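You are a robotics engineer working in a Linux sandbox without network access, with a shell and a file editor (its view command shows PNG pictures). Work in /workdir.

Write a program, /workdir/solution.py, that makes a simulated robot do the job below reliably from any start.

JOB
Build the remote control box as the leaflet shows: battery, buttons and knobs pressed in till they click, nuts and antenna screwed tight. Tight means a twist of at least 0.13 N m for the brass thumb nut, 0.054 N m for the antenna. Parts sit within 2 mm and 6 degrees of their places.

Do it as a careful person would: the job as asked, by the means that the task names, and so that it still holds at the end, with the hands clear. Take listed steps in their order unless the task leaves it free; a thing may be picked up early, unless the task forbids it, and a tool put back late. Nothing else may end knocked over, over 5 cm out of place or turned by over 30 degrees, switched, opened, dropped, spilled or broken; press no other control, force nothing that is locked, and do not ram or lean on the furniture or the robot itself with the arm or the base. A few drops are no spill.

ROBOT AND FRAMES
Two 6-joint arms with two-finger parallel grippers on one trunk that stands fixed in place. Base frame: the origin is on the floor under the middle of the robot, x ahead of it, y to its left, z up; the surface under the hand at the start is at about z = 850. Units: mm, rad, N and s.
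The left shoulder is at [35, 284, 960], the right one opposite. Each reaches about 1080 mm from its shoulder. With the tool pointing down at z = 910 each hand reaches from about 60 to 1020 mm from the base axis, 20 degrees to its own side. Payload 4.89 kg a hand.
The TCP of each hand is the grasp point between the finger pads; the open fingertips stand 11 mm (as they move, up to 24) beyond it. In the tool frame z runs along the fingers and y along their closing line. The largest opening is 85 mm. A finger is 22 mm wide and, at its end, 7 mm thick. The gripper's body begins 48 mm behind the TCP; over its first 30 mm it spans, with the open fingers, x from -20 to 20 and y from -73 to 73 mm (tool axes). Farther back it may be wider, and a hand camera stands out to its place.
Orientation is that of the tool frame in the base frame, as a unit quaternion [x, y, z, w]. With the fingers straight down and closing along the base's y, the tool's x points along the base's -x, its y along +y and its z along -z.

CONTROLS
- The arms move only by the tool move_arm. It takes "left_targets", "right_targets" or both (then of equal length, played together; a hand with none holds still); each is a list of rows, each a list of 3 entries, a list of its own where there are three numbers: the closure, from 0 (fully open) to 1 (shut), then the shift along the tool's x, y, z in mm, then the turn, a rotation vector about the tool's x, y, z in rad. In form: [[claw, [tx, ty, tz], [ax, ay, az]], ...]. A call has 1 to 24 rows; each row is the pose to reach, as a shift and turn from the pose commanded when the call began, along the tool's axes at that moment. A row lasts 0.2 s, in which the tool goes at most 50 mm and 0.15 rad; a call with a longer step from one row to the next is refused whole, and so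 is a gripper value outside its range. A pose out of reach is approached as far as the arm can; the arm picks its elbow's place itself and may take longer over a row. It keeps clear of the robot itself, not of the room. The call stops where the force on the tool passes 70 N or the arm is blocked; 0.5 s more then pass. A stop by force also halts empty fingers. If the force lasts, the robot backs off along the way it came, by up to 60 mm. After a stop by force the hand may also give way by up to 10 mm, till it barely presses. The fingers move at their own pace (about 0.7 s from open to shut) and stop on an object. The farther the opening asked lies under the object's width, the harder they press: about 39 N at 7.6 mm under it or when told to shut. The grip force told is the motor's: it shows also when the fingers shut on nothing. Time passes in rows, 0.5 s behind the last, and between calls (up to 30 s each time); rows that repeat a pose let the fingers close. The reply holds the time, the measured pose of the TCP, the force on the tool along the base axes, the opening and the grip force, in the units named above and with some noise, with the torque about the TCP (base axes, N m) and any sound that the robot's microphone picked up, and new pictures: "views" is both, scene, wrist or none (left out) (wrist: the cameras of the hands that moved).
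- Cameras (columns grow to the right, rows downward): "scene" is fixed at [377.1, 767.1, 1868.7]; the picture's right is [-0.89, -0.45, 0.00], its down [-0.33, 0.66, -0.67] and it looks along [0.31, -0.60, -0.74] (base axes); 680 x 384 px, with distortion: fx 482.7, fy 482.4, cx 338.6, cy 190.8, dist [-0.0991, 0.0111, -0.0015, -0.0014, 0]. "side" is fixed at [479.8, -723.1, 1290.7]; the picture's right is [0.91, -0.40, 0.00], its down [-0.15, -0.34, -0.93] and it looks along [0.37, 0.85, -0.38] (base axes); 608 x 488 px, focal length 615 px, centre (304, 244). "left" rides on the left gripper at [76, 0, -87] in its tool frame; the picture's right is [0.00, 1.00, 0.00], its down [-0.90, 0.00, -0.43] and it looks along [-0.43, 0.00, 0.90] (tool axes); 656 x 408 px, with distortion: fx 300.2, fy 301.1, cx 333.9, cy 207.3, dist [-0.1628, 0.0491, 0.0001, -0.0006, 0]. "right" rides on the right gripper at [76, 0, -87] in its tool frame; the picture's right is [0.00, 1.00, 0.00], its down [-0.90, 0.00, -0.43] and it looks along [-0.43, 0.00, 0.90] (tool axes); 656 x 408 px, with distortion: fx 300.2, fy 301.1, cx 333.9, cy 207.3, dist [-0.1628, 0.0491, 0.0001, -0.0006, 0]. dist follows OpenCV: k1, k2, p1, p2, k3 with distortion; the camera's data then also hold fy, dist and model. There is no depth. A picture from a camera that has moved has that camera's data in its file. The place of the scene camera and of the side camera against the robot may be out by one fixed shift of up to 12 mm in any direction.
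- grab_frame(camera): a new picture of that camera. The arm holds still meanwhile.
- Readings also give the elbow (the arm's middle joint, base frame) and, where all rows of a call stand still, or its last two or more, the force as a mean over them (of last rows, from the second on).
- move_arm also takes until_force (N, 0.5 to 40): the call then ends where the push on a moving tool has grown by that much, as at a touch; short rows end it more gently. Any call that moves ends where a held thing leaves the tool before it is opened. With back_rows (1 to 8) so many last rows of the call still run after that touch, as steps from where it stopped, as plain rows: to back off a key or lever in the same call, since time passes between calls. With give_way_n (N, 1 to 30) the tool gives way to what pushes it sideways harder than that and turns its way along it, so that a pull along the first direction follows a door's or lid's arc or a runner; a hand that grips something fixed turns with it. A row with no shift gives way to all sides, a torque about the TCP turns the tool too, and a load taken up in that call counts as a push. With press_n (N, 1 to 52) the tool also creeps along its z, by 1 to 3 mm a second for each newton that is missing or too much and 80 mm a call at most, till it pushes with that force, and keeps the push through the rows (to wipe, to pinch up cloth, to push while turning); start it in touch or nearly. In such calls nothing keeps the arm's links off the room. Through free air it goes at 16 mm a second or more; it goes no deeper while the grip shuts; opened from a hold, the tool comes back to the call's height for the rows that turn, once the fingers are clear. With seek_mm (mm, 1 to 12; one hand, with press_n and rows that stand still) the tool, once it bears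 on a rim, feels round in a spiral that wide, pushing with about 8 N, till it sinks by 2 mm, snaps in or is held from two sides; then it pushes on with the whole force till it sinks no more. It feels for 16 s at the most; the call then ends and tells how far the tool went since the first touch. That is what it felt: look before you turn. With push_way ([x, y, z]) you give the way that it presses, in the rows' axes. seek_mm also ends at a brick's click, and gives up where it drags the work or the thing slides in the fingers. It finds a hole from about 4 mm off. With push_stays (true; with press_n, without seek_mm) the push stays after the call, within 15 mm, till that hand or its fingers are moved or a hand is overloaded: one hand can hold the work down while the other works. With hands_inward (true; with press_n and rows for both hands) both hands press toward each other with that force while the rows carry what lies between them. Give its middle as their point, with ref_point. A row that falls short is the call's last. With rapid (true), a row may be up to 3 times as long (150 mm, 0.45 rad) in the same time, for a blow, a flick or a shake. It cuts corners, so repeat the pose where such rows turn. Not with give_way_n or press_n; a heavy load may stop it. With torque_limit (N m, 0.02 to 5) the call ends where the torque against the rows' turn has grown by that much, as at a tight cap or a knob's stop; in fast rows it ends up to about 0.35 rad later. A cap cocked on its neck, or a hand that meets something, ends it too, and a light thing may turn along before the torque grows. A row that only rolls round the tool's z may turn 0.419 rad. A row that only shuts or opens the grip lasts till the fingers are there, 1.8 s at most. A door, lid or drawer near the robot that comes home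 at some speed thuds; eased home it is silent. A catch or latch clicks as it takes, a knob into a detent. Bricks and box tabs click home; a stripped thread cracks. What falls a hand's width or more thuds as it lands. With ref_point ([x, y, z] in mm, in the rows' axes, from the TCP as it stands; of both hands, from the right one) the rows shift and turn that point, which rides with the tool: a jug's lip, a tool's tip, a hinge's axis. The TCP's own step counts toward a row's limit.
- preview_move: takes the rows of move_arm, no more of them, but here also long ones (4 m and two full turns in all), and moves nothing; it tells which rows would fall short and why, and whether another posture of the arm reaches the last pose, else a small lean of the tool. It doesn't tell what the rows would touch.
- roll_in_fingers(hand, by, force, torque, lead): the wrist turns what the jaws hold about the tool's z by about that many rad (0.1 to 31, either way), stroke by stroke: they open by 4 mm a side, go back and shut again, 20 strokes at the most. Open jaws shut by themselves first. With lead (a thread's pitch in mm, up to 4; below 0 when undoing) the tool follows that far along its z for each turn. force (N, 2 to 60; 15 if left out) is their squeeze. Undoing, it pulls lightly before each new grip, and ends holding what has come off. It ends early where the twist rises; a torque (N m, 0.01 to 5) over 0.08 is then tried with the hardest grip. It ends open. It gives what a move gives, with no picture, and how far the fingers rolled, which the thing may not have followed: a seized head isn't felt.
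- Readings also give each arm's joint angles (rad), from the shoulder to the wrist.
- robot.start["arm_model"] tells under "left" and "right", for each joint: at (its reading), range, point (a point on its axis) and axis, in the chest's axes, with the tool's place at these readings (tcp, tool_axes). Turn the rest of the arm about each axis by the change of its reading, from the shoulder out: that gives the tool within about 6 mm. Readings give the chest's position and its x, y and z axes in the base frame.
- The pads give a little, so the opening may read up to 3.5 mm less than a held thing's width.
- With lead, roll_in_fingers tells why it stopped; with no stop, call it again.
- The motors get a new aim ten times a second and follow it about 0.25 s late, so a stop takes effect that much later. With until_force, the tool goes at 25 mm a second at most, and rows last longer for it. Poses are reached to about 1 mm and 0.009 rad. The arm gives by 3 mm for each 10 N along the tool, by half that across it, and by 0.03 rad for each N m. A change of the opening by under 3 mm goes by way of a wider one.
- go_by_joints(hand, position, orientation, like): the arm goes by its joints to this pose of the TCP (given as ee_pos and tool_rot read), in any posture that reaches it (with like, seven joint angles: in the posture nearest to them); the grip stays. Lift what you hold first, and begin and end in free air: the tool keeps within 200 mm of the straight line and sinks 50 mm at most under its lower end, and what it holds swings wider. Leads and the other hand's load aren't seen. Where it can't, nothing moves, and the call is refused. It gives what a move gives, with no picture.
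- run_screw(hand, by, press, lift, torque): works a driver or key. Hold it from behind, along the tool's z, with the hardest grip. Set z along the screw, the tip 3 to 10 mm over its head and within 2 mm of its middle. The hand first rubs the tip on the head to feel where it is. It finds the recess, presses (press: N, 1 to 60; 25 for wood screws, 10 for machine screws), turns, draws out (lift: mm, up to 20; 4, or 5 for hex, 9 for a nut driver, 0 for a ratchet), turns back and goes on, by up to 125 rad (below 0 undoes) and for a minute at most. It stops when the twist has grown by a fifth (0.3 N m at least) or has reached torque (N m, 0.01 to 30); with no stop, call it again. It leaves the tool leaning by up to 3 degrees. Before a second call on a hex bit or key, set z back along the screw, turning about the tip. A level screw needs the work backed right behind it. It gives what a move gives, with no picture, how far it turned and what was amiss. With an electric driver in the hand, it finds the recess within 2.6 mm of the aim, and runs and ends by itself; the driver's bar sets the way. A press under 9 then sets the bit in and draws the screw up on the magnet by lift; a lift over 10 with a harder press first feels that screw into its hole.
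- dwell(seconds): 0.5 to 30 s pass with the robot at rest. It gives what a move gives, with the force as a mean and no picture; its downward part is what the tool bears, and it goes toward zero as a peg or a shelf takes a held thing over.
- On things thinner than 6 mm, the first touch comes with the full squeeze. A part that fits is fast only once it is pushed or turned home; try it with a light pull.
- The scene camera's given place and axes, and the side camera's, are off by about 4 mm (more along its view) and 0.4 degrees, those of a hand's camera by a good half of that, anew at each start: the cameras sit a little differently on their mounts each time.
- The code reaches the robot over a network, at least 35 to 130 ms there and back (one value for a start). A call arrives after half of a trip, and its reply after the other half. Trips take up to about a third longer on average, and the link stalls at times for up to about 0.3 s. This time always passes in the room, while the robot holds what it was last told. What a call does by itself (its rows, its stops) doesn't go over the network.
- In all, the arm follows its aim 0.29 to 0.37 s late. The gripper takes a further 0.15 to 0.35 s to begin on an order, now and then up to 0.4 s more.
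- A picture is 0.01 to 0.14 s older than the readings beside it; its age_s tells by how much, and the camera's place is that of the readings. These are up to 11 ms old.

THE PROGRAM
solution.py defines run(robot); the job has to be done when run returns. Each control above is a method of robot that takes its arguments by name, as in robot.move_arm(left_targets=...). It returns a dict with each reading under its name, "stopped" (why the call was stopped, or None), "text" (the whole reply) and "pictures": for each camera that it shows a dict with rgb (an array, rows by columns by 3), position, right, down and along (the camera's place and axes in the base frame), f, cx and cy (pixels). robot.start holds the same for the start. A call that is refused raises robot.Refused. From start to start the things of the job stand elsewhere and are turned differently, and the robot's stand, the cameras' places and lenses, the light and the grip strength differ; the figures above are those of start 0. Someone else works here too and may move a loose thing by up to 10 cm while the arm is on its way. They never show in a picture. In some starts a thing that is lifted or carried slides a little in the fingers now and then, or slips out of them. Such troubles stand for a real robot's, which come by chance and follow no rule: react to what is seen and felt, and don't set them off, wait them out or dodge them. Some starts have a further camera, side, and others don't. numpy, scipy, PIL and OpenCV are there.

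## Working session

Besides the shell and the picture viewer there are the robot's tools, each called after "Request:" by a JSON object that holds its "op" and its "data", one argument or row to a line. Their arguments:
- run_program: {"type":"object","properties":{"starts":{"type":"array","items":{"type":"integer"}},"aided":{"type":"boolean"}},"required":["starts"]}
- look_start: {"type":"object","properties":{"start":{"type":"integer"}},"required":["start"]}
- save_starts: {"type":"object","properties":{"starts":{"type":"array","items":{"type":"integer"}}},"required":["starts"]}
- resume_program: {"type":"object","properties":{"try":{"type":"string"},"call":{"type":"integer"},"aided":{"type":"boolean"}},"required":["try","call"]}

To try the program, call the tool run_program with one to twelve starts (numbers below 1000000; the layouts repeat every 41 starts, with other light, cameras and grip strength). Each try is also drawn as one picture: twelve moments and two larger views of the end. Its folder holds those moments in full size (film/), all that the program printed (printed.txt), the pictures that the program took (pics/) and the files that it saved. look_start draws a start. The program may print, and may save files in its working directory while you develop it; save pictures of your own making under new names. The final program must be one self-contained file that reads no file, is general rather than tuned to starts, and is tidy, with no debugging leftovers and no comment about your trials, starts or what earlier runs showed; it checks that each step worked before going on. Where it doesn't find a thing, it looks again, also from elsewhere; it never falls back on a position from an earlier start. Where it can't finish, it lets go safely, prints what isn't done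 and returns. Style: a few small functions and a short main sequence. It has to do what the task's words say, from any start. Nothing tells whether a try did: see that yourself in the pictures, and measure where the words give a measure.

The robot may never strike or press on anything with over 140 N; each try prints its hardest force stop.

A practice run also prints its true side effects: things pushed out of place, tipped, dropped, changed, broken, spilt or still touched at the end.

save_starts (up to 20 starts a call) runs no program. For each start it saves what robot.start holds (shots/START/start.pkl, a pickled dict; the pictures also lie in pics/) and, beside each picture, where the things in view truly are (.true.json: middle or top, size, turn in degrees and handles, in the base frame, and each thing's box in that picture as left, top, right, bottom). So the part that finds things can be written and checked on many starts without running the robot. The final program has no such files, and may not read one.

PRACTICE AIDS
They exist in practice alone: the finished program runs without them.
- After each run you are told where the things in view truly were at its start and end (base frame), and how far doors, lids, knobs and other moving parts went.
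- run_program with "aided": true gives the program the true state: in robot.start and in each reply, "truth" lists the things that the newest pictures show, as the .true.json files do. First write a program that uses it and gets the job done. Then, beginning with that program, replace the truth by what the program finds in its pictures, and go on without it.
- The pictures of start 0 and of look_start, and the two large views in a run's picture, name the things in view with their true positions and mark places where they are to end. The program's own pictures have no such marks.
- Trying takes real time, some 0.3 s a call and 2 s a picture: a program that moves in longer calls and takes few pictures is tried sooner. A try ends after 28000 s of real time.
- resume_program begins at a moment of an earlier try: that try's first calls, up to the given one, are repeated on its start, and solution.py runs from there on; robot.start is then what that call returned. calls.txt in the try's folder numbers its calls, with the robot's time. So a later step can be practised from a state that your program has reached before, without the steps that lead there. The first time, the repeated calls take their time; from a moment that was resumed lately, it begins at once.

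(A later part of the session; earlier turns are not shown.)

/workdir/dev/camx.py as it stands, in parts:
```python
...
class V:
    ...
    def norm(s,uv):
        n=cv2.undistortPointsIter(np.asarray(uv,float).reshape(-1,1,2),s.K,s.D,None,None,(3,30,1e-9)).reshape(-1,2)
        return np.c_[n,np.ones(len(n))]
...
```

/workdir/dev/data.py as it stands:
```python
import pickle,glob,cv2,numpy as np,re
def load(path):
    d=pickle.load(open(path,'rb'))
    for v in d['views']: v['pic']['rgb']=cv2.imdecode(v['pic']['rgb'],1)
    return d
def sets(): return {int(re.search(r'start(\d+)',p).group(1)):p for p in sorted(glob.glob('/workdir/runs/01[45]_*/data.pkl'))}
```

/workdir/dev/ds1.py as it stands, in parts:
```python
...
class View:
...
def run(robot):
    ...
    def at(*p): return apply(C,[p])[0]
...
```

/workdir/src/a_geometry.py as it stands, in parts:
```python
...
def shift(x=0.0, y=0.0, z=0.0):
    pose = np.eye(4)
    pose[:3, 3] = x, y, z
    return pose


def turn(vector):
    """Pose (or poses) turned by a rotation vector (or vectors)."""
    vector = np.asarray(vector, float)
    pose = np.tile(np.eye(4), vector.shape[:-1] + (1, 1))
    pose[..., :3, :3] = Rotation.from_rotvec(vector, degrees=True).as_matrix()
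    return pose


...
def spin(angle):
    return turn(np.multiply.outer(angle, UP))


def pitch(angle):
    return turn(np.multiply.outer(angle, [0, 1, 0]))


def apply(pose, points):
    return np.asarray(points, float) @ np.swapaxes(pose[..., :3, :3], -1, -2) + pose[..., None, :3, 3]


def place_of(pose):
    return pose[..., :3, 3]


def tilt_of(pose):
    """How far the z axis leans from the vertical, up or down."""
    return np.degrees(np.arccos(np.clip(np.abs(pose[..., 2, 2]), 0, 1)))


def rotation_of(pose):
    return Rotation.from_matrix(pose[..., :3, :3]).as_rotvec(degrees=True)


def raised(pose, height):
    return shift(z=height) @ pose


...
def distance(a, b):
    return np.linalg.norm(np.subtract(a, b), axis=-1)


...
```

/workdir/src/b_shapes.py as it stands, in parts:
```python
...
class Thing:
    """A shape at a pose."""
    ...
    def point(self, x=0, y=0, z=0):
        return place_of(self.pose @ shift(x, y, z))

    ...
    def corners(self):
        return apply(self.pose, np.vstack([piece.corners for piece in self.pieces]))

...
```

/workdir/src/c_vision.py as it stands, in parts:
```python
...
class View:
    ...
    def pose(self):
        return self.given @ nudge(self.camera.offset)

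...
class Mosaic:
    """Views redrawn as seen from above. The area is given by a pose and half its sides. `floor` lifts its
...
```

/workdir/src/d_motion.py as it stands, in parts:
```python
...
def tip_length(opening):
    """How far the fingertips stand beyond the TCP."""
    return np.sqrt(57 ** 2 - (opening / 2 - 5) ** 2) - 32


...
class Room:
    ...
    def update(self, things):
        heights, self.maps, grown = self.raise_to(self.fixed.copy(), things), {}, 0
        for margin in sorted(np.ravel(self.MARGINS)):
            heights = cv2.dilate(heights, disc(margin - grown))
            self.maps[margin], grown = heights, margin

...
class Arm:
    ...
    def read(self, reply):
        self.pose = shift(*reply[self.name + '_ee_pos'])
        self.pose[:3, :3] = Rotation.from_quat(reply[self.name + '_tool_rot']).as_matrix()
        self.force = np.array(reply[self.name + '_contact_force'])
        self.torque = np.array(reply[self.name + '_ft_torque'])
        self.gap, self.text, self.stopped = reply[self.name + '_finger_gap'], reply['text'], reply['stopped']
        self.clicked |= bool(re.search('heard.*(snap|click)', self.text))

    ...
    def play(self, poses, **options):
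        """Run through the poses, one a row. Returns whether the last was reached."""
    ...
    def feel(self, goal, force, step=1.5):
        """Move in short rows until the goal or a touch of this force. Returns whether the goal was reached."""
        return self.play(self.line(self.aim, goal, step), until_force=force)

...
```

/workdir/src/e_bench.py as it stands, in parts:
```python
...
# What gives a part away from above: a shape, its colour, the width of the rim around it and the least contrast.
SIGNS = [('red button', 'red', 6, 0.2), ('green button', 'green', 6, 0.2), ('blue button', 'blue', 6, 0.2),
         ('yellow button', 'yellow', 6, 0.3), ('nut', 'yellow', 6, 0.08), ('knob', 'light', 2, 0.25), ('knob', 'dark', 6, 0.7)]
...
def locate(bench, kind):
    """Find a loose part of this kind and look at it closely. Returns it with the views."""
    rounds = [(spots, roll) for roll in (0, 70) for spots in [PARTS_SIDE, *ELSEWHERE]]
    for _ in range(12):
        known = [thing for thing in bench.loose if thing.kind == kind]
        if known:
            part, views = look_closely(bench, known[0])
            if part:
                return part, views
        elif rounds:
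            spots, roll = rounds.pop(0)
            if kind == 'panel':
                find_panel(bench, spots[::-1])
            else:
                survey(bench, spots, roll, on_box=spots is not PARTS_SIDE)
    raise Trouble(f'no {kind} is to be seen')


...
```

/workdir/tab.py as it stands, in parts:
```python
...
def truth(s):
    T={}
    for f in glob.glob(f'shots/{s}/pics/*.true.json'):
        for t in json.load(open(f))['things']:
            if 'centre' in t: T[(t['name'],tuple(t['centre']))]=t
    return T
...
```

```bash
cd /workdir && cat src/g_steps.py; cat dev/lib.py dev/mock.py tab.py
```

```text
# ---------------------------------------------------------------- handling the parts

def pick(bench, plan, part, views):
    """Take the part, after a last look from right over it."""
    arm, spec = bench.use(plan.arm), SPECS[part.kind]
    bench.refresh()
    arm.opening = plan.opening
    arm.travel(arm.backed(plan.pick, max(35, part.corners[:, 2].max() + 35 - plan.pick[2, 3])))
    arm.grip(plan.opening)
    view = arm.look()
    seen = fit(part, [view] + [old for old in views if old.camera is view.camera], [2, 2, 2 * (not is_standing(part)), 0, 0, 0], (5, 3, 2))
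    if support(seen, [view]) < 0.5 * support(part, views) or distance(seen.point(), part.point()) > 4:
        raise Trouble(f'the {part.kind} is not where it was')
    grasp = shift(*seen.point() - part.point()) @ plan.pick
    if not (arm.feel(arm.backed(grasp, 8), 6, step=5) and arm.feel(grasp, 6, step=3)):
        raise Trouble(f'the fingers met something on the way to the {part.kind}')
    arm.grip(0)
    if not -4 < arm.gap - spec.width < 2.5:
        raise Trouble(f'the fingers did not get the {part.kind}')
    x, _, z = place_of(np.linalg.inv(arm.pose) @ grasp)
    arm.held, arm.clicked = part.at(shift(x, 0, z) @ np.linalg.inv(plan.hold)), False
    bench.loose.remove(part)
    bench.refresh()
    arm.move(arm.lifted(arm.aim, arm.aim[2, 3] + 15))


def let_go(arm, room=6):
    """Open and draw back over the part. Returns the part where it was left."""
    part, arm.held = arm.held.at(arm.pose @ arm.held.pose), None
    arm.grip(SPECS[part.kind].width + room)
    arm.move(arm.backed(arm.aim, max(15, part.corners[:, 2].max() + 36 - arm.aim[2, 3])))
    return part


def put_down(bench, arm, put):
    arm.travel(raised(put, 20))
    arm.feel(raised(put, -4), 3)
    bench.loose.insert(0, let_go(arm, room=10))
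    bench.refresh()


def line_up(bench, arm, seat):
    """Measure the held part and the box in one picture. Returns the tool pose that has the part in its seat."""
    view, held = arm.look(), arm.held.at(arm.pose @ arm.held.pose)
    leaning = fit(held, [view], [3, 1.5, 1, 1, 8, 2 * (not is_round(held.kind))], (12, 8, 5, 3, 2, 2))
    upright = fit(held, [view], [3, 1.5, 0, 0, 0, 0], (12, 8, 5, 3, 2, 2))
    part = upright if is_round(held.kind) else leaning
    if support(part, [view]) < 0.2 or (tilt_of(leaning.pose) > 7 and support(leaning, [view]) > support(upright, [view]) + 0.1):
        raise Trouble(f'the {held.kind} has slid in the fingers')
    view.hide(part.corners, margin=7)
    box = fit(bench.box, [view], [2, 2, 0.7, 0, 0, 0.7])
    if held.kind == 'panel' or support(box, [view]) < 0.25:
        box = bench.box
    sight, deeper = part.middle - place_of(view.pose), box.point()[2] - TABLE
    bench.box = box.at(raised(box.pose, -deeper))
    seen, goal = shift(*sight * deeper / sight[2]) @ part.pose, box.pose @ shift(*seat)
    return (shift(*place_of(goal) - place_of(seen)) if is_round(held.kind) else goal @ np.linalg.inv(seen)) @ arm.aim @ offset_of(arm)


def offset_of(arm):
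    """Where the tool is against its aim."""
    return shift(*place_of(np.linalg.inv(arm.aim) @ arm.pose))


def note_slide(arm, higher):
    """The part touched with the tool this much higher than expected, so it sits that much lower in the fingers."""
    arm.held = arm.held.at(shift(*-higher * arm.pose[2, :3]) @ arm.held.pose)


def insert(bench, arm, seat):
    """Lower the held part into its seat and let go of it."""
    spec = SPECS[arm.held.kind]
    for attempt in range(4):
        home = line_up(bench, arm, seat)
        arm.move(raised(home, spec.lands + 3))
        if arm.feel(raised(home, spec.lands - 5), 8) or arm.pose[2, 3] - home[2, 3] < spec.lands - 3:
            break
        higher = arm.pose[2, 3] - home[2, 3] - spec.lands
        if higher > 1.5:
            note_slide(arm, higher)
        else:
            arm.play([arm.aim] * 2, press_n=10, seek_mm=3 + attempt, push_way=(-arm.aim[2, :3]).tolist())
            if arm.pose[2, 3] - home[2, 3] < spec.lands - 3:
                break
        arm.move(raised(home, spec.lands + max(higher, 0) + 6))
    else:
        raise Trouble(f'the {arm.held.kind} does not go in')
    depth = spec.freed or -6
    arm.feel(raised(arm.aim, min(0, home[2, 3] + depth - arm.aim[2, 3])), 6 if arm.held.kind == 'panel' else 16)
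    let_go(arm)


def press_home(bench, arm, kind, seat):
    """Press on the part with shut fingers until it clicks."""
    top = bench.box.point(*seat) + UP * Thing(kind, np.eye(4)).corners[:, 2].max()
    leans = np.arange(-45, 46, 5)
    edges = nudge(np.column_stack([np.zeros((len(leans), 6))]))
    edges[:, 0, 3], edges[:, 2, 3] = 10.5 * np.sign(leans), -tip_length(0)
    poses = (shift(*top) @ SPINS[:, None] @ pitch(leans) @ DOWN @ edges).reshape(-1, 4, 4)
    costs = effort(arm, poses, 25) + distance(rotation_of(np.linalg.inv(arm.aim) @ poses), 0) / 10
    pose = poses[with_clearance(arm, poses, costs, 0).argmin()]
    for force in (15, 25, 40):
        if arm.clicked:
            break
        if arm.opening:
            arm.grip(0)
            arm.travel(raised(pose, 18))
        arm.feel(raised(pose, -force / 2 - 3), force, step=2)
        height = arm.pose[2, 3] - pose[2, 3]
        arm.move(raised(pose, 18))
    if not arm.clicked:
        raise Trouble(f'the {kind} did not click home')


def stroke(arm, home, axis, start, end, height):
    """Turn the tool clockwise about the upright axis from one angle to another, following the thread from this height."""
    step = 23 if tilt_of(home) < 0.001 and tilt_of(arm.aim) < 0.001 else 8
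    angles = np.linspace(start, end, 2 + int(abs(end - start) / step))[1:]
    poses = [shift(*axis + UP * max(0, height - max(0, angle - start) / 360)) @ spin(-angle) @ shift(*-axis) @ home for angle in angles]
    if not arm.play(poses):
        raise Trouble(f'the {arm.name} arm was stopped: {arm.stopped or "out of reach"}')


def stroke_range(arm, home, axis, spec):
    """How far the tool can turn clockwise and back about the axis."""
    poses = shift(*axis) @ SPINS @ shift(*-axis) @ home
    costs = with_clearance(arm, poses, effort(arm, poses, spec.lands), spec.width + 6)
    for slack in (8, np.inf):
        ahead, behind = [runs[0] for runs in free_runs(costs < costs.min() + slack)]
        if ahead + behind >= 90:
            break
    return ahead, behind


def twist_on(arm, axis):
    """The torque against turning clockwise about the axis, as a mean of some readings."""
    readings = []
    for _ in range(3):
        readings.append(arm.torque[2] + np.cross(place_of(arm.pose) - axis, arm.force)[2] / 1000)
        if readings[0] < 0.02:
            break
        arm.play([arm.aim])
    return np.mean(readings)


def start_thread(bench, arm, seat):
    """Set the held part on its thread and turn it until it holds against a light pull.
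    Returns the tool pose that has the part home, the thread's axis and the angle turned."""
    spec = SPECS[arm.held.kind]
    for _ in range(6):
        home = line_up(bench, arm, seat)
        arm.move(raised(home, spec.lands + 2))
        arm.feel(raised(home, spec.lands - 5), 3, step=1)
        higher = arm.pose[2, 3] - home[2, 3] - spec.lands
        if abs(higher + 0.5) > 2:
            note_slide(arm, higher + 0.5)
        elif distance(arm.pose[:2, 3], home[:2, 3]) < 0.8:
            axis = place_of(home @ arm.held.pose) * [1, 1, 0]
            ahead, _ = stroke_range(arm, home, axis, spec)
            stroke(arm, home, axis, 0, ahead, spec.lands + higher - 1.5)
            turned = arm.aim.copy()
            if not arm.feel(raised(turned, 5), 3, step=0.7) and arm.force[2] < 0:
                return home, axis, ahead
            stroke(arm, home, axis, ahead, 0, spec.lands + 4)
        arm.move(raised(home, spec.lands + max(higher, 0) + 5))
    raise Trouble(f'the {arm.held.kind} does not take the thread')


def screw_on(bench, arm, seat):
    """Screw the held part down, stroke by stroke, until it has stood fast in two strokes running."""
    kind, spec = arm.held.kind, SPECS[arm.held.kind]
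    home, axis, turned = start_thread(bench, arm, seat)
    ahead, behind = stroke_range(arm, home, axis, spec)
    held, arm.held, fast = arm.held, None, 0
    while fast < 2 and turned < 360 * (spec.lands + 3):
        height = spec.lands - 0.5 - turned / 360
        arm.grip(spec.width + 6)
        stroke(arm, home, axis, ahead, -behind, height)
        arm.grip(0)
        stroke(arm, home, axis, -behind, -behind + 60 if fast and ahead + behind > 60 else ahead, height)
        turned += ahead + behind
        fast = fast + 1 if twist_on(arm, axis) > spec.twist else 0
        give = np.clip(arm.force / 10, -0.5, 0.5) * [1, 1, 0]
        home, axis = shift(*give) @ home, axis + give
    arm.held = held
    let_go(arm)
    if fast < 2 or turned < 360 * (spec.lands - 2.5):
        raise Trouble(f'the {kind} did not screw down')


def check_panel(bench, arm, seat):
    views = arm.look_at(bench.box.point(*seat), 120, (-45, 45))
    panel = fit(Thing('panel', bench.box.pose @ shift(*seat)), views, [3, 3, 3, 2, 2, 2])
    if support(panel, views) < BELIEVABLE or distance(bench.local(panel.point()), seat) > 2.5 or tilt_of(panel.pose) > 1.2:
        bench.loose.append(panel)
        raise Trouble('the panel does not sit on the case')
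    bench.box = Thing('closed case', bench.box.pose).joined('panel', seat)
    bench.box = fit(bench.box, views, [2, 2, 0, 0, 0, 1], calibrate=True)


def fetch(bench, kind, seat):
    """Bring a part of this kind over its seat, by way of the table if need be. Returns the arm that holds it."""
    for _ in range(5):
        part, views = locate(bench, kind)
        plan, direct = next_move(bench, part, seat)
        if plan is NO_PLAN:
            bench.loose.append(bench.loose.pop(bench.loose.index(part)))
            raise Trouble(f'the {kind} cannot be grasped where it lies')
        pick(bench, plan, part, views)
        if direct:
            plan.arm.travel(raised(plan.put, SPECS[kind].lands - SPECS[kind].freed + 8))
            return plan.arm
        put_down(bench, plan.arm, plan.put)
    raise Trouble(f'the {kind} does not come to stand')


def install(bench, kind, seat):
    if kind == 'panel':
        measure_box(bench, bench.left, (-45, 45))
    arm = fetch(bench, kind, seat)
    if SPECS[kind].twist:
        screw_on(bench, arm, seat)
    else:
        insert(bench, arm, seat)
    if kind == 'panel':
        check_panel(bench, arm, seat)
    else:
        if not SPECS[kind].twist:
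            press_home(bench, arm, kind, seat)
        bench.box = bench.box.joined(kind, seat)
    bench.seats.append(seat)
    bench.refresh()


def recover(bench):
    """Put down what a hand still holds, and get both hands up and empty."""
    for arm in (bench.left, bench.right):
        if arm.held and arm.gap > SPECS[arm.held.kind].width - 4:
            puts = resting_goals(bench, arm.held.kind, yaws=range(0, 360, 360 if is_round(arm.held.kind) else 20)) @ np.linalg.inv(arm.held.pose)
            costs = with_clearance(arm, puts, effort(arm, puts), arm.gap + 10)
            put_down(bench, arm, puts[costs.argmin()])
        arm.held = None
        if not arm.is_clear([arm.aim]) or arm.aim[2, 3] < TABLE + 130:
            arm.grip(max(arm.opening, arm.gap + 6))
            arm.move(arm.backed(arm.aim, 60))
    bench.refresh()


# ---------------------------------------------------------------- the job

STEPS = [('battery', (40, -7.8, CASE_FLOOR)), ('panel', (0, 0, PANEL_FACE)), *[('nut', (*at, PANEL_FACE)) for at in STUDS[::-1]],
         *[(colour + ' button', (*at, PANEL_FACE - 20)) for colour, at in RINGS.items()],
         *[('knob', (*at, PANEL_FACE + 3)) for at in SHAFTS], ('antenna', (*POST, PANEL_FACE + 2))]


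def persist(bench, action, *arguments):
    """Try an action a few times. Returns whether it worked."""
    for _ in range(6):
        try:
            action(bench, *arguments)
            return True
        except (Trouble, bench.robot.Refused) as trouble:
            print('trouble:', trouble)
            try:
                recover(bench)
            except (Trouble, bench.robot.Refused) as trouble:
                print('trouble in getting clear:', trouble)
    return False


def run(robot):
    bench, steps = Bench(robot), list(STEPS)
    if persist(bench, find_case):
        while steps and persist(bench, install, *steps[0]):
            steps.pop(0)
        persist(bench, lambda bench: [arm.park() for arm in (bench.left, bench.right)])
    print('not done: ' + ', '.join(kind for kind, _ in steps) if steps else 'the box is built')
import sys,glob,types,time; sys.path[:0]=['/workdir/dev','/workdir']
from data import *; from vw import sheet
for f in sorted(glob.glob('/workdir/src/*.py')): exec(compile(open(f).read(),f,'exec'))
np.set_printoptions(precision=2,suppress=True,linewidth=200)
def mkviews(d,cams=None):
    cams=cams or {'left':Camera(),'right':Camera()}; out=[]
    for v in d['views']:
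        w=View(v['pic'],types.SimpleNamespace(camera=cams[v['arm']],pose=v['tool'],gap=v['opening'],held=v.get('held'))); w.tag=v['tag']; w.raw=v['pic']['rgb']; w.truth=v.get('truth') or []; w.arm=v['arm']; w.tool=v['tool']; out.append(w)
    return out,cams
def dataset(s):
    d=load(sets()[s]); V,c=mkviews(d); PP=pickle.load(open('/workdir/dev/poses.pkl','rb'))[s]
    for n in c: c[n].offset,c[n].information=PP['cams'][n]
    return V,PP['C'],PP['P']
def draw(view,things,k=2,box=None,g=0.7,found=False):
    im=(255*(view.raw/255.)**g).astype(np.uint8); im=cv2.resize(im,None,fx=k,fy=k,interpolation=cv2.INTER_CUBIC)
    e=cv2.Canny(cv2.resize(view.free*255,None,fx=k,fy=k),50,100)>0; im[e]=(0,255,255)
    for t in things:
        P,N,X,W,M=find_edges(t,view,3)
        U=view.project(apply(t.pose,P))
        for u,x,w,m in zip(U,X,W,M):
            q=w*np.exp(-(m/1.3)**2)
            cv2.circle(im,tuple((((x if found else u)+.5)*k*16-8).astype(int)),14,(255,int(255*q),0) if q<0.6 else (0,255,0),-1,cv2.LINE_AA,4)
    if box:
        c=view.project(things[0].middle[None])[0]
        im=cv2.getRectSubPix(im,(int(box[0]*k),int(box[1]*k)),tuple(map(float,c*k)))
    return im
def kind_of(name):
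    return {'brass thumb nut':'nut','encoder knob':'knob','nine-volt battery':'battery','front panel':'panel','antenna':'antenna','control case':'case'}.get(name, name.replace(' push','') if 'push button' in name else None)
def shape_fit(obs,prior=0.3,round_=False,fix=()):
    """obs: list of (thing, view): bounding-box corrections per piece"""
    pcs=obs[0][0].pieces; col=[i for i,p in enumerate(pcs) if p.colour]; A={i:[] for i in col}
    for t,view in obs:
        P,N,X,W,M=find_edges(t,view,2.5); pose=t.pose
        eye=place_of(np.linalg.inv(pose)@view.pose)
        idx=[i for i in col if pcs[i].solid or unit(eye-pcs[i].corners[0])[2]>0.2]
        ids=np.concatenate([np.full(len(p),i)[view.sees(view.project(apply(pose,p)))] for i,(c,p,o) in zip(idx,outline(t,view))])
        U=view.project(apply(pose,P)); J=np.stack([((view.project(apply(pose,P+0.01*e))-U)*N).sum(1)/0.01 for e in np.eye(3)],1)
        for i in col:
            k=ids==i; c=pcs[i].corners; lo,hi=c.min(0),c.max(0); u=np.where(hi>lo,(P[k]-lo)/np.maximum(hi-lo,1e-9),0.5)
            if round_:
                jr=(J[k][:,:2]*unit(P[k][:,:2])).sum(1); A[i].append(np.c_[jr*(1-u[:,2]),jr*u[:,2],J[k][:,2]*(1-u[:,2]),J[k][:,2]*u[:,2],M[k],W[k]**2/(1+M[k]**2)])
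            else: A[i].append(np.c_[J[k]*(1-u),J[k]*u,M[k],W[k]**2/(1+M[k]**2)])
    for i in col:
        a=np.vstack(A[i]); J,m,w=a[:,:-2],a[:,-2],a[:,-1]
        x=np.linalg.solve(J.T*w@J+prior*np.eye(J.shape[1]),J.T*w@m); c=pcs[i].corners
        print('  ',i,pcs[i].colour,len(a),('dr_lo dr_hi dz_lo dz_hi',x) if round_ else ('lo',c.min(0)+x[:3],'hi',c.max(0)+x[3:]))
"""Kinematics-only stand-in for the robot."""
import pickle, numpy as np
from scipy.spatial.transform import Rotation as Rot
class Refused(Exception): pass
class Mock:
    Refused=Refused
    def __init__(s,start):
        s.start=pickle.load(open(f'/workdir/shots/{start}/start.pkl','rb')); s.clock=0; s.T={}; s.gap={}; s.calls=0; s.pics=0
        for n in ('left','right'):
            T=np.eye(4); T[:3,3]=s.start[n+'_ee_pos']; T[:3,:3]=Rot.from_quat(s.start[n+'_tool_rot']).as_matrix(); s.T[n]=T; s.gap[n]=85
    def reply(s,stopped=None,text=''):
        r=dict(clock=round(s.clock,1),stopped=stopped,text=text)
        for n,T in s.T.items():
            r.update({n+'_ee_pos':T[:3,3].tolist(),n+'_tool_rot':Rot.from_matrix(T[:3,:3]).as_quat().tolist(),n+'_contact_force':[0,0,0],n+'_ft_torque':[0,0,0],n+'_finger_gap':s.gap[n],n+'_finger_force':0})
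        return r
    def move_arm(s,left_targets=None,right_targets=None,**k):
        s.calls+=1
        for n,rows in (('left',left_targets),('right',right_targets)):
            if rows is None: continue
            assert 1<=len(rows)<=24
            T0=s.T[n]; last=np.eye(4); m=3 if k.get('rapid') else 1
            for c,t,w in rows:
                assert 0<=c<=1
                D=np.eye(4); D[:3,3]=t; D[:3,:3]=Rot.from_rotvec(w).as_matrix()
                E=np.linalg.inv(last)@D; a=Rot.from_matrix(E[:3,:3]).as_rotvec()
                assert np.linalg.norm(E[:3,3])<=50*m,('step',E[:3,3])
                assert np.linalg.norm(a)<=0.15*m or (np.linalg.norm(a[:2])<1e-3 and abs(a[2])<0.419),('turn',a)
                last=D; s.clock+=0.2
            s.T[n]=T0@last; s.gap[n]=85*(1-c); s.clock+=0.7
        return s.reply()
    def grab_frame(s,camera):
        s.pics+=1
        return dict(pictures={camera:dict(s.start['pictures'][camera])},text='',truth=[])
import json,glob,sys,pickle
KEEP=['button','nut','knob','battery','antenna','panel','case','project']
def truth(s):
    T={}
    for f in glob.glob(f'shots/{s}/pics/*.true.json'):
        for t in json.load(open(f))['things']:
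            if 'centre' in t: T[(t['name'],tuple(t['centre']))]=t
    return T
if __name__=='__main__':
  for s in map(int,sys.argv[1:]):
    T=truth(s)
    d=pickle.load(open(f'shots/{s}/start.pkl','rb'))
    print('==',s,'L',[int(v) for v in d['left_ee_pos']],'R',[int(v) for v in d['right_ee_pos']],'side' in d['pictures'])
    print('; '.join(f"{t['name'].replace(' push button','').replace('brass thumb ','').replace('encoder ','').replace('nine-volt ','').replace('green project ','').replace('front ','').replace('control ','')} {','.join(str(int(x)) for x in t['centre'])}"+(f" y{int(t['yaw'])}" if any(k in t['name'] for k in ['panel','case','project','batt','anten']) else '')+(f" t{t['tilt']}" if t.get('tilt') else '') for k,t in sorted(T.items()) if any(k in t['name'] for k in KEEP)))
```

```bash
cd /workdir && cat dev/ds1.py dev/data.py vw.py; ls runs | tail -30; python3 tab.py 0 4 8; python3 - <<'E'
import tab,pickle
for k,t in tab.truth(4).items(): print(t)
d=pickle.load(open('shots/0/start.pkl','rb')); print(d.keys()); print({k:v for k,v in d['pictures']['left'].items() if k!='rgb'})
E
```

```text
import pickle, time
LOG=open('log.txt','w')
def log(*a): print(*a,file=LOG,flush=True)
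DATA=[]
class Thing:
    def __init__(s,kind,pose): s.kind,s.pose=kind,pose
class Camera: pass
class Spy:
    def __init__(s,robot): s.r=robot; s.start=robot.start; s.truth={}
    def move_arm(s,**k): s.last=s.r.move_arm(**k); return s.last
    def grab_frame(s,**k):
        s.last=s.r.grab_frame(**k)
        for t in s.last.get('truth',[]):
            if 'centre' in t: s.truth[(t['name'],tuple(np.round(np.array(t['centre']))))]=t
        return s.last
TAG=['']
class View:
    def __init__(s,pic,arm):
        DATA.append(dict(tag=TAG[0],pic=pic,arm=arm.name,tool=arm.pose.copy(),opening=arm.gap,truth=arm.robot.last.get('truth')))
SHAPES={'bench':[(None,grid([-312,312],[-92,92],[0,9])),(None,np.vstack([grid([-230,255],[102,300],[0]),grid([-230,255],[290,300],[267])])),(None,grid([-265,265],[320,600],[0,355])),
  (None,grid([-95,95],[-58,58],[0,63])),(None,grid([-500,-355],[-70,50],[0,65])),(None,grid([-340,-100],[-160,100],[0,60])),(None,lathe((10,0),(10,75),at=(285,2)))]}
CASES=@CASES@
def run(robot):
    robot=Spy(robot); room=Room()
    key=tuple(round(v) for v in robot.start['left_ee_pos']); cx,cy,yaw,parts=CASES[key]
    C=shift(cx,cy,850)@spin(yaw); room.front=-C[:3,1]
    room.add(room.fixed,Thing('bench',C)); room.update([])
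    L,R=Arm(robot,'left',room),Arm(robot,'right',room)
    def at(*p): return apply(C,[p])[0]
    try:
        R.park()
        TAG[0]='caseL'; L.look_at(at(0,0,30),130,[-50,0,50])
        TAG[0]='panelfar'; L.look_at(at(-210,-20,25),190,[0])
        TAG[0]='panel'; L.look_at(np.array([p for n,p in parts if 'panel' in n][0])-[0,0,8],120,[-50,0,50])
        L.park()
        TAG[0]='caseR'; R.look_at(at(0,0,30),130,[-50,0,50])
        TAG[0]='survey'
        for p in ((200,-30),(380,-30),(350,160)): R.look_at(at(*p,10),200,[0])
        for n,p in parts:
            if 'panel' in n: continue
            TAG[0]=(n,p)
            try: R.look_at(np.array(p),90,[-45,45])
            except Trouble as e: log(n,p,e)
        R.park()
    finally:
        log('views',len(DATA))
        for d in DATA: d['pic']['rgb']=cv2.imencode('.png',d['pic']['rgb'])[1]
        pickle.dump(dict(views=DATA,case=C),open('data.pkl','wb'))
import pickle,glob,cv2,numpy as np,re
def load(path):
    d=pickle.load(open(path,'rb'))
    for v in d['views']: v['pic']['rgb']=cv2.imdecode(v['pic']['rgb'],1)
    return d
def sets(): return {int(re.search(r'start(\d+)',p).group(1)):p for p in sorted(glob.glob('/workdir/runs/01[45]_*/data.pkl'))}
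import cv2,sys,numpy as np
def crop(f,x0,y0,x1,y1,k,out,g=1.0):
    im=cv2.imread(f)[y0:y1,x0:x1]
    if g!=1: im=(255*(im/255.)**g).astype(np.uint8)
    cv2.imwrite(out,cv2.resize(im,None,fx=k,fy=k,interpolation=cv2.INTER_CUBIC))
if __name__=='__main__':
    a=sys.argv
    crop(a[1],*map(int,a[2:6]),float(a[6]),a[7],float(a[8]) if len(a)>8 else 1)
def sheet(ims,out,cols=2,k=1.0,g=1.0,rot=False,labels=None):
    ims=[np.ascontiguousarray(i[::-1,::-1]) if rot else i for i in ims]
    ims=[cv2.resize((255*(i/255.)**g).astype(np.uint8),None,fx=k,fy=k,interpolation=cv2.INTER_CUBIC) for i in ims]
    h=max(i.shape[0] for i in ims); w=max(i.shape[1] for i in ims)
    rows=(len(ims)+cols-1)//cols
    S=np.zeros((rows*h,cols*w,3),np.uint8)
    for n,i in enumerate(ims):
        i=np.ascontiguousarray(i)
        if labels: cv2.putText(i,str(labels[n]),(3,14),0,0.5,(255,0,255),1)
        S[n//cols*h:n//cols*h+i.shape[0],n%cols*w:n%cols*w+i.shape[1]]=i
    cv2.imwrite(out,S[:,:,::-1])
006_start33
006_start39
007_start33
008_start33
009_start33
010_start33
011_start33
012_start33
013_start0
013_start13
013_start14
013_start15
013_start21
013_start22
013_start27
013_start3
013_start30
013_start31
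013_start4
013_start8
014_start30
015_start0
015_start14
015_start15
015_start21
015_start22
015_start27
015_start3
015_start4
015_start8
== 0 L [524, 197, 1159] R [510, -231, 1195] True
antenna 830,-165,892 y-90; blue 989,-184,864; nut 847,-10,865; nut 1052,-189,856; case 828,120,886 y-90; knob 799,-287,858; knob 849,-313,858; knob 875,-204,858; panel 758,302,881 y-2 t12; board 828,120,861 y-90; green 789,-45,873; battery 760,-179,868 y-19; red 899,-144,873; yellow 890,-15,873
== 4 L [447, 156, 1201] R [512, -225, 1200] True
antenna 612,-138,892 y-135; blue 495,-142,864; nut 528,-193,856; nut 718,-222,856; knob 676,-229,860 t86; knob 693,-289,858; knob 714,-138,867; panel 928,272,882 y-159 t10; green 570,-218,864; battery 578,-86,868 y-131; red 632,-28,873; yellow 736,-87,873
== 8 L [540, 148, 1112] R [494, -264, 1107] True
antenna 612,-279,892 y-135; blue 582,-306,864; nut 651,-175,865; nut 769,-406,856; case 812,-76,886 y-135; knob 655,-239,867; knob 667,-392,858; knob 698,-335,862 t27; panel 916,136,881 y-100 t8; board 812,-76,861 y-135; green 689,-286,873; battery 533,-256,864 y-30 t25; red 725,-251,873; yellow 561,-402,864
{'name': 'front panel', 'centre': [928.0, 272.0, 882.0], 'size': [190.0, 116.0, 39.0], 'yaw': -159.0, 'tilt': 10, 'foot_top_z': [847.0, 918.0], 'box': [344, 318, 423, 397]}
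{'name': 'nine-volt battery', 'centre': [578.0, -86.0, 868.0], 'size': [48.0, 26.0, 18.0], 'yaw': -131.0, 'tilt': 0, 'foot_top_z': [859.0, 876.0], 'box': [162, 194, 197, 227]}
{'name': 'brass thumb nut', 'centre': [718.0, -222.0, 856.0], 'size': [20.0, 20.0, 12.0], 'yaw': 176.0, 'tilt': 0, 'foot_top_z': [850.0, 862.0], 'box': [127, 268, 140, 279]}
{'name': 'brass thumb nut', 'centre': [528.0, -193.0, 856.0], 'size': [20.0, 20.0, 12.0], 'yaw': 67.0, 'tilt': 0, 'foot_top_z': [850.0, 862.0], 'box': [110, 173, 124, 187]}
{'name': 'green push button', 'centre': [570.0, -218.0, 864.0], 'size': [28.0, 28.0, 28.0], 'yaw': 142.0, 'tilt': 0, 'foot_top_z': [850.0, 878.0], 'box': [98, 196, 119, 214]}
{'name': 'yellow push button', 'centre': [736.0, -87.0, 873.0], 'size': [28.0, 28.0, 28.0], 'yaw': 93.0, 'tilt': 0, 'foot_top_z': [859.0, 887.0]}
{'name': 'red push button', 'centre': [632.0, -28.0, 873.0], 'size': [28.0, 28.0, 28.0], 'yaw': -47.0, 'tilt': 0, 'foot_top_z': [859.0, 887.0], 'box': [209, 232, 228, 252]}
{'name': 'blue push button', 'centre': [495.0, -142.0, 864.0], 'size': [28.0, 28.0, 28.0], 'yaw': -80.0, 'tilt': 0, 'foot_top_z': [850.0, 878.0], 'box': [126, 152, 149, 171]}
{'name': 'encoder knob', 'centre': [676.0, -229.0, 860.0], 'size': [20.0, 20.0, 16.0], 'yaw': -148.0, 'tilt': 86, 'foot_top_z': [846.0, 873.0], 'box': [116, 249, 131, 263]}
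{'name': 'encoder knob', 'centre': [714.0, -138.0, 867.0], 'size': [20.0, 20.0, 16.0], 'yaw': 161.0, 'tilt': 0, 'foot_top_z': [859.0, 875.0], 'box': [164, 270, 177, 283]}
{'name': 'encoder knob', 'centre': [693.0, -289.0, 858.0], 'size': [20.0, 20.0, 16.0], 'yaw': 83.0, 'tilt': 0, 'foot_top_z': [850.0, 866.0], 'box': [91, 255, 107, 269]}
{'name': 'antenna', 'centre': [612.0, -138.0, 892.0], 'size': [15.0, 15.0, 65.0], 'yaw': -135.0, 'tilt': 0, 'foot_top_z': [859.0, 924.0], 'box': [136, 222, 163, 249]}
dict_keys(['stopped', 'text', 'clock', 'left_ee_pos', 'left_tool_rot', 'left_contact_force', 'left_ft_torque', 'left_finger_gap', 'left_finger_force', 'left_joint angles', 'left_elbow', 'right_ee_pos', 'right_tool_rot', 'right_contact_force', 'right_ft_torque', 'right_finger_gap', 'right_finger_force', 'right_joint angles', 'right_elbow', 'chest position', 'chest axes', 'pictures', 'arm_model'])
{'position': array([ 449.4,  197.6, 1246.1]), 'right': array([ 7.e-04,  1.e+00, -7.e-04]), 'down': array([ 9.024e-01, -4.000e-04,  4.309e-01]), 'along': array([ 4.309e-01, -9.000e-04, -9.024e-01]), 'f': 300.2, 'cx': 333.9, 'cy': 207.3, 'fy': 301.1, 'dist': array([-1.628e-01,  4.910e-02,  1.000e-04, -6.000e-04,  0.000e+00]), 'model': 'radial', 'age_s': 0.037}
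```

```bash
cd /workdir && cat > dev/mock.py <<'E'
"""Rough stand-in for the robot and for vision, to catch exceptions in the steps and to time them."""
import sys,os; os.environ['OMP_NUM_THREADS']='1'; sys.path[:0]=['/workdir/dev','/workdir']; os.chdir('/workdir')
import pickle,glob,time,traceback,tab
for f in sorted(glob.glob('/workdir/src/*.py')): exec(compile(open(f).read(),f,'exec'))
np.set_printoptions(precision=1,suppress=True,linewidth=200)
class Refused(Exception): pass
def kind_of(name):
    return {'brass thumb nut':'nut','encoder knob':'knob','nine-volt battery':'battery','front panel':'panel','antenna':'antenna','control case':'case'}.get(name, name.replace(' push','') if 'push button' in name else None)
def world(s):
    T=list(tab.truth(s).values()); rng=np.random.default_rng(s)
    a=[t for t in T if t['name']=='antenna'][0]
    C=shift(*a['centre'][:2],850)@spin(a['yaw'])@shift(-285,-2); parts=[]
    for t in T:
        k=kind_of(t['name'])
        if k in (None,'case'): continue
        tilt=t.get('tilt',0); R=spin(t['yaw'])
        if tilt>2: R=R@(turn([tilt,0,0]) if k=='battery' else pitch(tilt)) if k!='panel' else R@pitch(-tilt*0.7)
        c=Thing(k,np.eye(4)).corners; mid=(c.min(0)+c.max(0))/2
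        p=Thing(k,shift(*t['centre'])@R@shift(*-mid))
        if k!='panel':
            x,y,_=place_of(np.linalg.inv(C)@p.pose); fl=859 if abs(x)<312 and abs(y)<92 else 850
            if tilt<=2 or tilt>60: p=p.at(raised(p.pose,fl-p.corners[:,2].min()))
        parts.append(p)
    for k,n in [('battery',1),('panel',1),('nut',2),('knob',3),*[(c+' button',1) for c in RINGS]]:
        for _ in range(n-sum(p.kind==k for p in parts)):
            while True:
                q=C@shift(rng.uniform(130,450),rng.uniform(-100,80),0) if k!='panel' else C@shift(-215,-20,22)
                if k=='panel' or all(distance(place_of(q)[:2],p.point()[:2])>55 for p in parts): break
            x=place_of(np.linalg.inv(C)@q)[0]
            parts.append(Thing(k,raised(q,9*(x<312)) if k!='panel' else q))
    return C,parts
class Mock:
    Refused=Refused
    def __init__(s,start):
        s.start=pickle.load(open(f'/workdir/shots/{start}/start.pkl','rb')); s.clock=0; s.T={}; s.gap={}; s.calls=0; s.pics=0; s.held={}; s.tq=0; s.F=0
        s.C,s.parts=world(start)
        for p in s.parts: p.turned=0; p.home=False
        for n in ('left','right'):
            T=np.eye(4); T[:3,3]=s.start[n+'_ee_pos']; T[:3,:3]=Rotation.from_quat(s.start[n+'_tool_rot']).as_matrix(); s.T[n]=T; s.gap[n]=85; s.held[n]=None
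    def reply(s,stopped=None,text=''):
        r=dict(clock=round(s.clock,1),stopped=stopped,text=text)
        for n,T in s.T.items():
            r.update({n+'_ee_pos':T[:3,3].tolist(),n+'_tool_rot':Rotation.from_matrix(T[:3,:3]).as_quat().tolist(),n+'_contact_force':[0,0,s.F],n+'_ft_torque':[0,0,s.tq],n+'_finger_gap':s.gap[n],n+'_finger_force':0})
        return r
    def seat(s,p):
        for k,seat in STEPS:
            q=place_of(s.C@shift(*seat))
            if k==p.kind and distance(q[:2],p.point()[:2])<2: return q
    def rest(s,p):
        q=s.seat(p)
        if q is None:
            x,y,_=place_of(np.linalg.inv(s.C)@p.pose); return p.point()[2]-p.corners[:,2].min()+(859 if abs(x)<312 and abs(y)<92 else 850)
        return q[2]+(max(0,SPECS[p.kind].lands-p.turned/360) if SPECS[p.kind].twist else 0)
    def move_arm(s,left_targets=None,right_targets=None,**k):
        s.calls+=1; stopped=None; text=''; s.F=0
        for n,rows in (('left',left_targets),('right',right_targets)):
            if rows is None: continue
            assert 1<=len(rows)<=24
            T0=s.T[n]; last=np.eye(4); m=3 if k.get('rapid') else 1; Ds=[]
            for c,t,w in rows:
                assert 0<=c<=1
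                D=np.eye(4); D[:3,3]=t; D[:3,:3]=Rotation.from_rotvec(w).as_matrix()
                E=np.linalg.inv(last)@D; a=Rotation.from_matrix(E[:3,:3]).as_rotvec()
                assert np.linalg.norm(E[:3,3])<=50*m,('step',E[:3,3])
                assert np.linalg.norm(a)<=0.15*m or (np.linalg.norm(a[:2])<1e-3 and abs(a[2])<0.419),('turn',a)
                last=D; Ds.append((c,D,np.linalg.norm(E[:3,3])))
            for c,D,d in Ds:
                s.clock+=max(0.2,d/25 if 'until_force' in k else 0); T=T0@D; op=85*(1-c); h=s.held[n]
                if abs(op-s.gap[n])>3 and len(rows)==1: s.clock+=0.6
                if h and op>SPECS[h[0].kind].width:
                    p=h[0]; s.held[n]=h=None; s.tq=0
                    if tilt_of(p.pose)<5 and p.kind!='panel' or s.seat(p) is not None: p.pose=shift(*p.point())@spin(np.degrees(np.arctan2(p.pose[1,0],p.pose[0,0])))
                    p.pose=raised(p.pose,s.rest(p)-p.point()[2])
                if not h and op<5 and s.gap[n]>10:
                    for p in s.parts:
                        if distance(p.point(*SPECS[p.kind].grip),place_of(T@shift(z=tip_length(SPECS[p.kind].width)-6)))<9 and s.gap[n]>SPECS[p.kind].width: s.held[n]=h=(p,np.linalg.inv(T)@p.pose)
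                s.gap[n]=SPECS[h[0].kind].width-1 if h else op
                if h:
                    p=h[0]; new=T@h[1]; q=s.seat(p)
                    if SPECS[p.kind].twist and q is not None and p.point()[2]<q[2]+SPECS[p.kind].lands+0.3:
                        p.turned=max(0,p.turned-rotation_of(new@np.linalg.inv(p.pose))[2]); s.tq=0.15*(p.turned>360*SPECS[p.kind].lands-150); p.home=s.tq>0
                    p.pose=new; low=s.rest(p)-p.point()[2]
                    if 'until_force' in k and (low>0 or (p.turned>20 and low<-1.5)):
                        T=raised(T,low); p.pose=raised(p.pose,low); stopped='touch'; s.F=3*np.sign(low); p.home|=p.kind=='panel' and q is not None
                elif op<1 and 'until_force' in k:
                    tip=place_of(T@shift(z=tip_length(0)))
                    for p in s.parts:
                        if p.kind!='panel' and s.seat(p) is not None and distance(tip[:2],p.point()[:2])<12 and tip[2]<p.corners[:,2].max():
                            stopped='touch'; text='' if p.home else 'heard: snap'; p.home=True
                s.T[n]=T
                if stopped: break
            s.clock+=0.7
        return s.reply(stopped,text)
    def grab_frame(s,camera):
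        s.pics+=1; s.clock+=0.2; p=dict(s.start['pictures'][camera])
        if camera in s.T:
            T=s.T[camera]; p.update(position=apply(T,[[76,0,-87]])[0],right=T[:3,1],down=T[:3,:3]@[-.9,0,-.43],along=T[:3,:3]@[-.43,0,.9])
        return dict(pictures={camera:p},text='')
def true_of(thing):
    if 'case' in thing.kind: return M.C
    if thing.kind=='leaflet': return M.C@shift(10)@LEAFLET
    c=[p for p in M.parts if p.kind==thing.kind]; p=min(c,key=lambda p:distance(p.point(),thing.point()))
    return p.pose if distance(p.point(),thing.point())<25 else None
def fit(thing,views,freedom,reaches=None,calibrate=False):
    t=true_of(thing); return thing if t is None else thing.at(t.copy())
def support(thing,views): return 0.1 if true_of(thing) is None else 0.7
def search(self,kind,colour,yaws=(0,),rim=6,least=0.15):
    if kind=='board': return [raised(M.C,9)@shift(40)]
    if kind=='case': return [raised(M.C,14)]
    if kind=='leaflet': return [M.C@LEAFLET]
    out=[]
    for p in M.parts:
        if p.kind==kind or (p.kind,kind) in (('battery','red button'),('antenna','nut')):
            x,y,_=place_of(np.linalg.inv(self.centre)@shift(*p.middle))
            if abs(x)<self.x.max() and abs(y)<self.y.max() and not p.home: out.append(p.pose if kind=='panel' else shift(*p.middle))
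    return out
Mosaic.search=search
def recognise(bench,colour,place,views):
    p=min(M.parts,key=lambda p:distance(p.middle,place)); return 0.7,p.at(p.pose.copy())
def traced(name):
    f=globals()[name]
    def g(*a,**k):
        t=time.process_time(); c=M.clock
        try: r=f(*a,**k); return r
        finally:
            if VERB: print(f'   {name:10s} {c:6.0f} +{M.clock-c:5.1f}s cpu {time.process_time()-t:5.1f}',*[x for x in a if isinstance(x,str)], *( [f'{r[0].arm and r[0].arm.name} cost {r[0].cost:.0f} direct {r[1]} tilt {r[0].arm and tilt_of(r[0].pick):.0f}/{r[0].arm and tilt_of(r[0].put):.0f}'] if name=='next_move' and r[0].arm else []))
    globals()[name]=g
if __name__=='__main__':
    VERB='-v' in sys.argv
    for n in ('find_case','survey','look_closely','next_move','pick','insert','press_home','screw_on','put_down','install'): traced(n)
    for s in [int(a) for a in sys.argv[1:] if a!='-v']:
        M=Mock(s); t=time.process_time()
        try: run(M)
        except Exception: traceback.print_exc()
        print('== start',s,'clock',round(M.clock),'calls',M.calls,'pics',M.pics,'cpu',round(time.process_time()-t),'not home',[p.kind for p in M.parts if not p.home],flush=True)
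E
timeout 550 python3 dev/mock.py -v 0
```

```text
   find_case       0 + 27.4s cpu   2.0
   survey         27 +  6.3s cpu   1.4
   look_closely     34 +  6.0s cpu   0.5
   next_move      40 +  0.0s cpu   0.3 left cost 12 direct True tilt 10/10
   pick           40 + 15.7s cpu   0.6
   insert         59 +  7.1s cpu   0.0
   press_home     66 +  6.4s cpu   0.2 battery
   install        27 + 44.6s cpu   3.3 battery
   look_closely     77 +  5.2s cpu   0.2
   next_move      82 +  0.0s cpu   0.2 left cost 6 direct True tilt 8/0
   pick           82 + 12.0s cpu   0.7
   insert         98 +  7.3s cpu   0.0
   install        72 + 38.2s cpu   2.0 panel
   look_closely    110 + 11.5s cpu   0.6
   next_move     122 +  0.0s cpu   6.3 right cost 97 direct True tilt 30/30
   pick          122 + 10.0s cpu   0.8
   screw_on      135 + 70.2s cpu   0.7
   install       110 + 95.0s cpu   8.5 nut
trouble: the nut does not take the thread
   put_down      205 +  5.8s cpu   0.4
   look_closely    214 +  5.8s cpu   0.7
   next_move     219 +  0.0s cpu  10.3 left cost 75 direct True tilt 15/15
   pick          219 + 15.7s cpu   0.7
   screw_on      238 + 58.1s cpu   0.5
   install       214 + 82.1s cpu  12.2 nut
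trouble: the nut does not take the thread
   put_down      296 +  5.8s cpu   0.4
   look_closely    304 + 11.7s cpu   0.6
   next_move     316 +  0.0s cpu   9.6 left cost 75 direct True tilt 15/15
   pick          316 + 15.7s cpu   0.7
   screw_on      334 + 24.6s cpu   0.2
   install       304 + 54.5s cpu  11.2 nut
trouble: the nut does not take the thread
   put_down      359 +  6.6s cpu   0.3
   look_closely    368 + 11.9s cpu   0.6
   next_move     380 +  0.0s cpu  10.1 left cost 75 direct True tilt 15/15
   pick          380 + 15.5s cpu   0.6
   screw_on      398 + 24.6s cpu   0.2
   install       368 + 54.5s cpu  11.7 nut
trouble: the nut does not take the thread
   put_down      422 +  6.6s cpu   0.3
   look_closely    431 + 11.9s cpu   0.7
   next_move     443 +  0.0s cpu  10.9 left cost 75 direct True tilt 15/15
   pick          443 + 15.5s cpu   0.8
   screw_on      461 + 24.6s cpu   0.2
   install       431 + 54.5s cpu  12.6 nut
trouble: the nut does not take the thread
   put_down      486 +  6.6s cpu   0.4
   look_closely    495 + 11.9s cpu   0.6
   next_move     507 +  0.0s cpu   9.4 left cost 75 direct True tilt 15/15
   pick          507 + 15.5s cpu   0.7
   screw_on      525 + 24.6s cpu   0.2
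   install       495 + 54.5s cpu  11.0 nut
trouble: the nut does not take the thread
   put_down      550 +  6.6s cpu   0.3
not done: nut, nut, yellow button, blue button, green button, red button, knob, knob, knob, antenna
== start 0 clock 563 calls 292 pics 77 cpu 79 not home ['nut', 'nut', 'green button', 'yellow button', 'red button', 'blue button', 'knob', 'knob', 'knob', 'antenna']
```

```bash
cd /workdir && python3 - <<'E'
import re
p='dev/mock.py'; s=open(p).read()
s=s.replace("""                    if 'until_force' in k and (low>0 or (p.turned>20 and low<-1.5)):
""","""                    s.F=2*low if low>0 or p.turned>20 else 0
                    if 'until_force' in k and low>0 and T[2,3]<s.T[n][2,3]:
""")
open(p,'w').write(s)
p='src/g_steps.py'; s=open(p).read()
s=s.replace("""            turned = arm.aim.copy()
            if not arm.feel(raised(turned, 5), 3, step=0.7) and arm.force[2] < 0:
                return home, axis, ahead
""","""            arm.play([raised(arm.aim, 4)] * 4)
            if arm.force[2] < -1.5:
                return home, axis, ahead
""")
open(p,'w').write(s)
E
timeout 550 python3 dev/mock.py -v 0
```

```text
   find_case       0 + 27.4s cpu   2.0
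   survey         27 +  6.3s cpu   1.5
   look_closely     34 +  6.0s cpu   0.5
   next_move      40 +  0.0s cpu   0.4 left cost 12 direct True tilt 10/10
   pick           40 + 15.7s cpu   0.8
   insert         59 +  7.1s cpu   0.1
   press_home     66 +  6.4s cpu   0.3 battery
   install        27 + 44.6s cpu   3.8 battery
   look_closely     77 +  5.2s cpu   0.2
   next_move      82 +  0.0s cpu   0.3 left cost 6 direct True tilt 8/0
   pick           82 + 12.0s cpu   0.8
   insert         98 +  7.3s cpu   0.0
   install        72 + 38.2s cpu   2.1 panel
   look_closely    110 + 11.5s cpu   0.6
   next_move     122 +  0.0s cpu   6.8 right cost 97 direct True tilt 30/30
   pick          122 + 10.0s cpu   0.7
   screw_on      135 +162.8s cpu   0.5
   install       110 +187.6s cpu   8.9 nut
   look_closely    298 +  5.6s cpu   0.5
   next_move     303 +  0.0s cpu  12.7 left cost 64 direct True tilt 15/15
   pick          303 + 16.5s cpu   0.8
   screw_on      322 +158.5s cpu   0.6
   install       298 +183.1s cpu  14.9 nut
   look_closely    481 + 11.5s cpu   0.6
   next_move     492 +  0.0s cpu   1.2 left cost 18 direct True tilt 15/15
   pick          492 + 16.5s cpu   0.7
   insert        511 +  7.5s cpu   0.0
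   press_home    518 +  6.4s cpu   0.2 yellow button
   install       481 + 44.0s cpu   3.0 yellow button
   look_closely    525 + 11.5s cpu   0.7
   next_move     536 +  0.0s cpu   0.7 right cost 18 direct True tilt 20/20
   pick          536 +  9.2s cpu   0.6
   insert        549 +  7.5s cpu   0.0
   press_home    557 +  6.6s cpu   0.1 blue button
   install       525 + 38.5s cpu   2.5 blue button
   look_closely    563 +  5.4s cpu   0.5
   next_move     569 +  0.0s cpu   0.6 left cost 2 direct True tilt 0/0
   pick          569 + 15.9s cpu   0.6
   insert        588 +  7.5s cpu   0.0
   press_home    596 +  6.0s cpu   0.3 green button
   install       563 + 38.5s cpu   2.5 green button
   look_closely    602 + 11.3s cpu   0.6
   next_move     613 +  0.0s cpu   1.0 right cost 15 direct True tilt 20/20
   pick          613 +  9.2s cpu   0.5
   insert        625 +  7.5s cpu   0.0
   press_home    633 +  6.6s cpu   0.1 red button
   install       602 + 37.5s cpu   2.6 red button
   look_closely    639 +  6.8s cpu   0.6
   next_move     646 +  0.0s cpu   1.3 right cost 9 direct True tilt 10/10
   pick          646 +  9.2s cpu   0.6
   insert        660 +  7.7s cpu   0.0
   press_home    668 +  6.4s cpu   0.1 knob
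   install       639 + 34.6s cpu   3.0 knob
   look_closely    674 +  6.4s cpu   0.5
   next_move     680 +  0.0s cpu   3.6 right cost 17 direct True tilt 15/15
   pick          680 + 11.8s cpu   0.7
   insert        695 +  7.7s cpu   0.1
   press_home    703 + 14.7s cpu   0.9 knob
   install       674 + 43.7s cpu   6.0 knob
   look_closely    718 +  7.4s cpu   0.5
   next_move     725 +  0.0s cpu   0.5 right cost 2 direct True tilt 0/0
   pick          725 +  9.0s cpu   0.6
   insert        738 +  7.7s cpu   0.1
   press_home    746 +  6.2s cpu   0.2 knob
   install       718 + 34.6s cpu   2.3 knob
   look_closely    752 +  6.4s cpu   0.6
   next_move     759 +  0.0s cpu  10.0 left cost 83 direct True tilt 20/20
   pick          759 + 17.7s cpu   0.6
   screw_on      779 +174.8s cpu   0.6
   install       752 +201.4s cpu  12.1 antenna
the box is built
== start 0 clock 958 calls 396 pics 63 cpu 66 not home []
```

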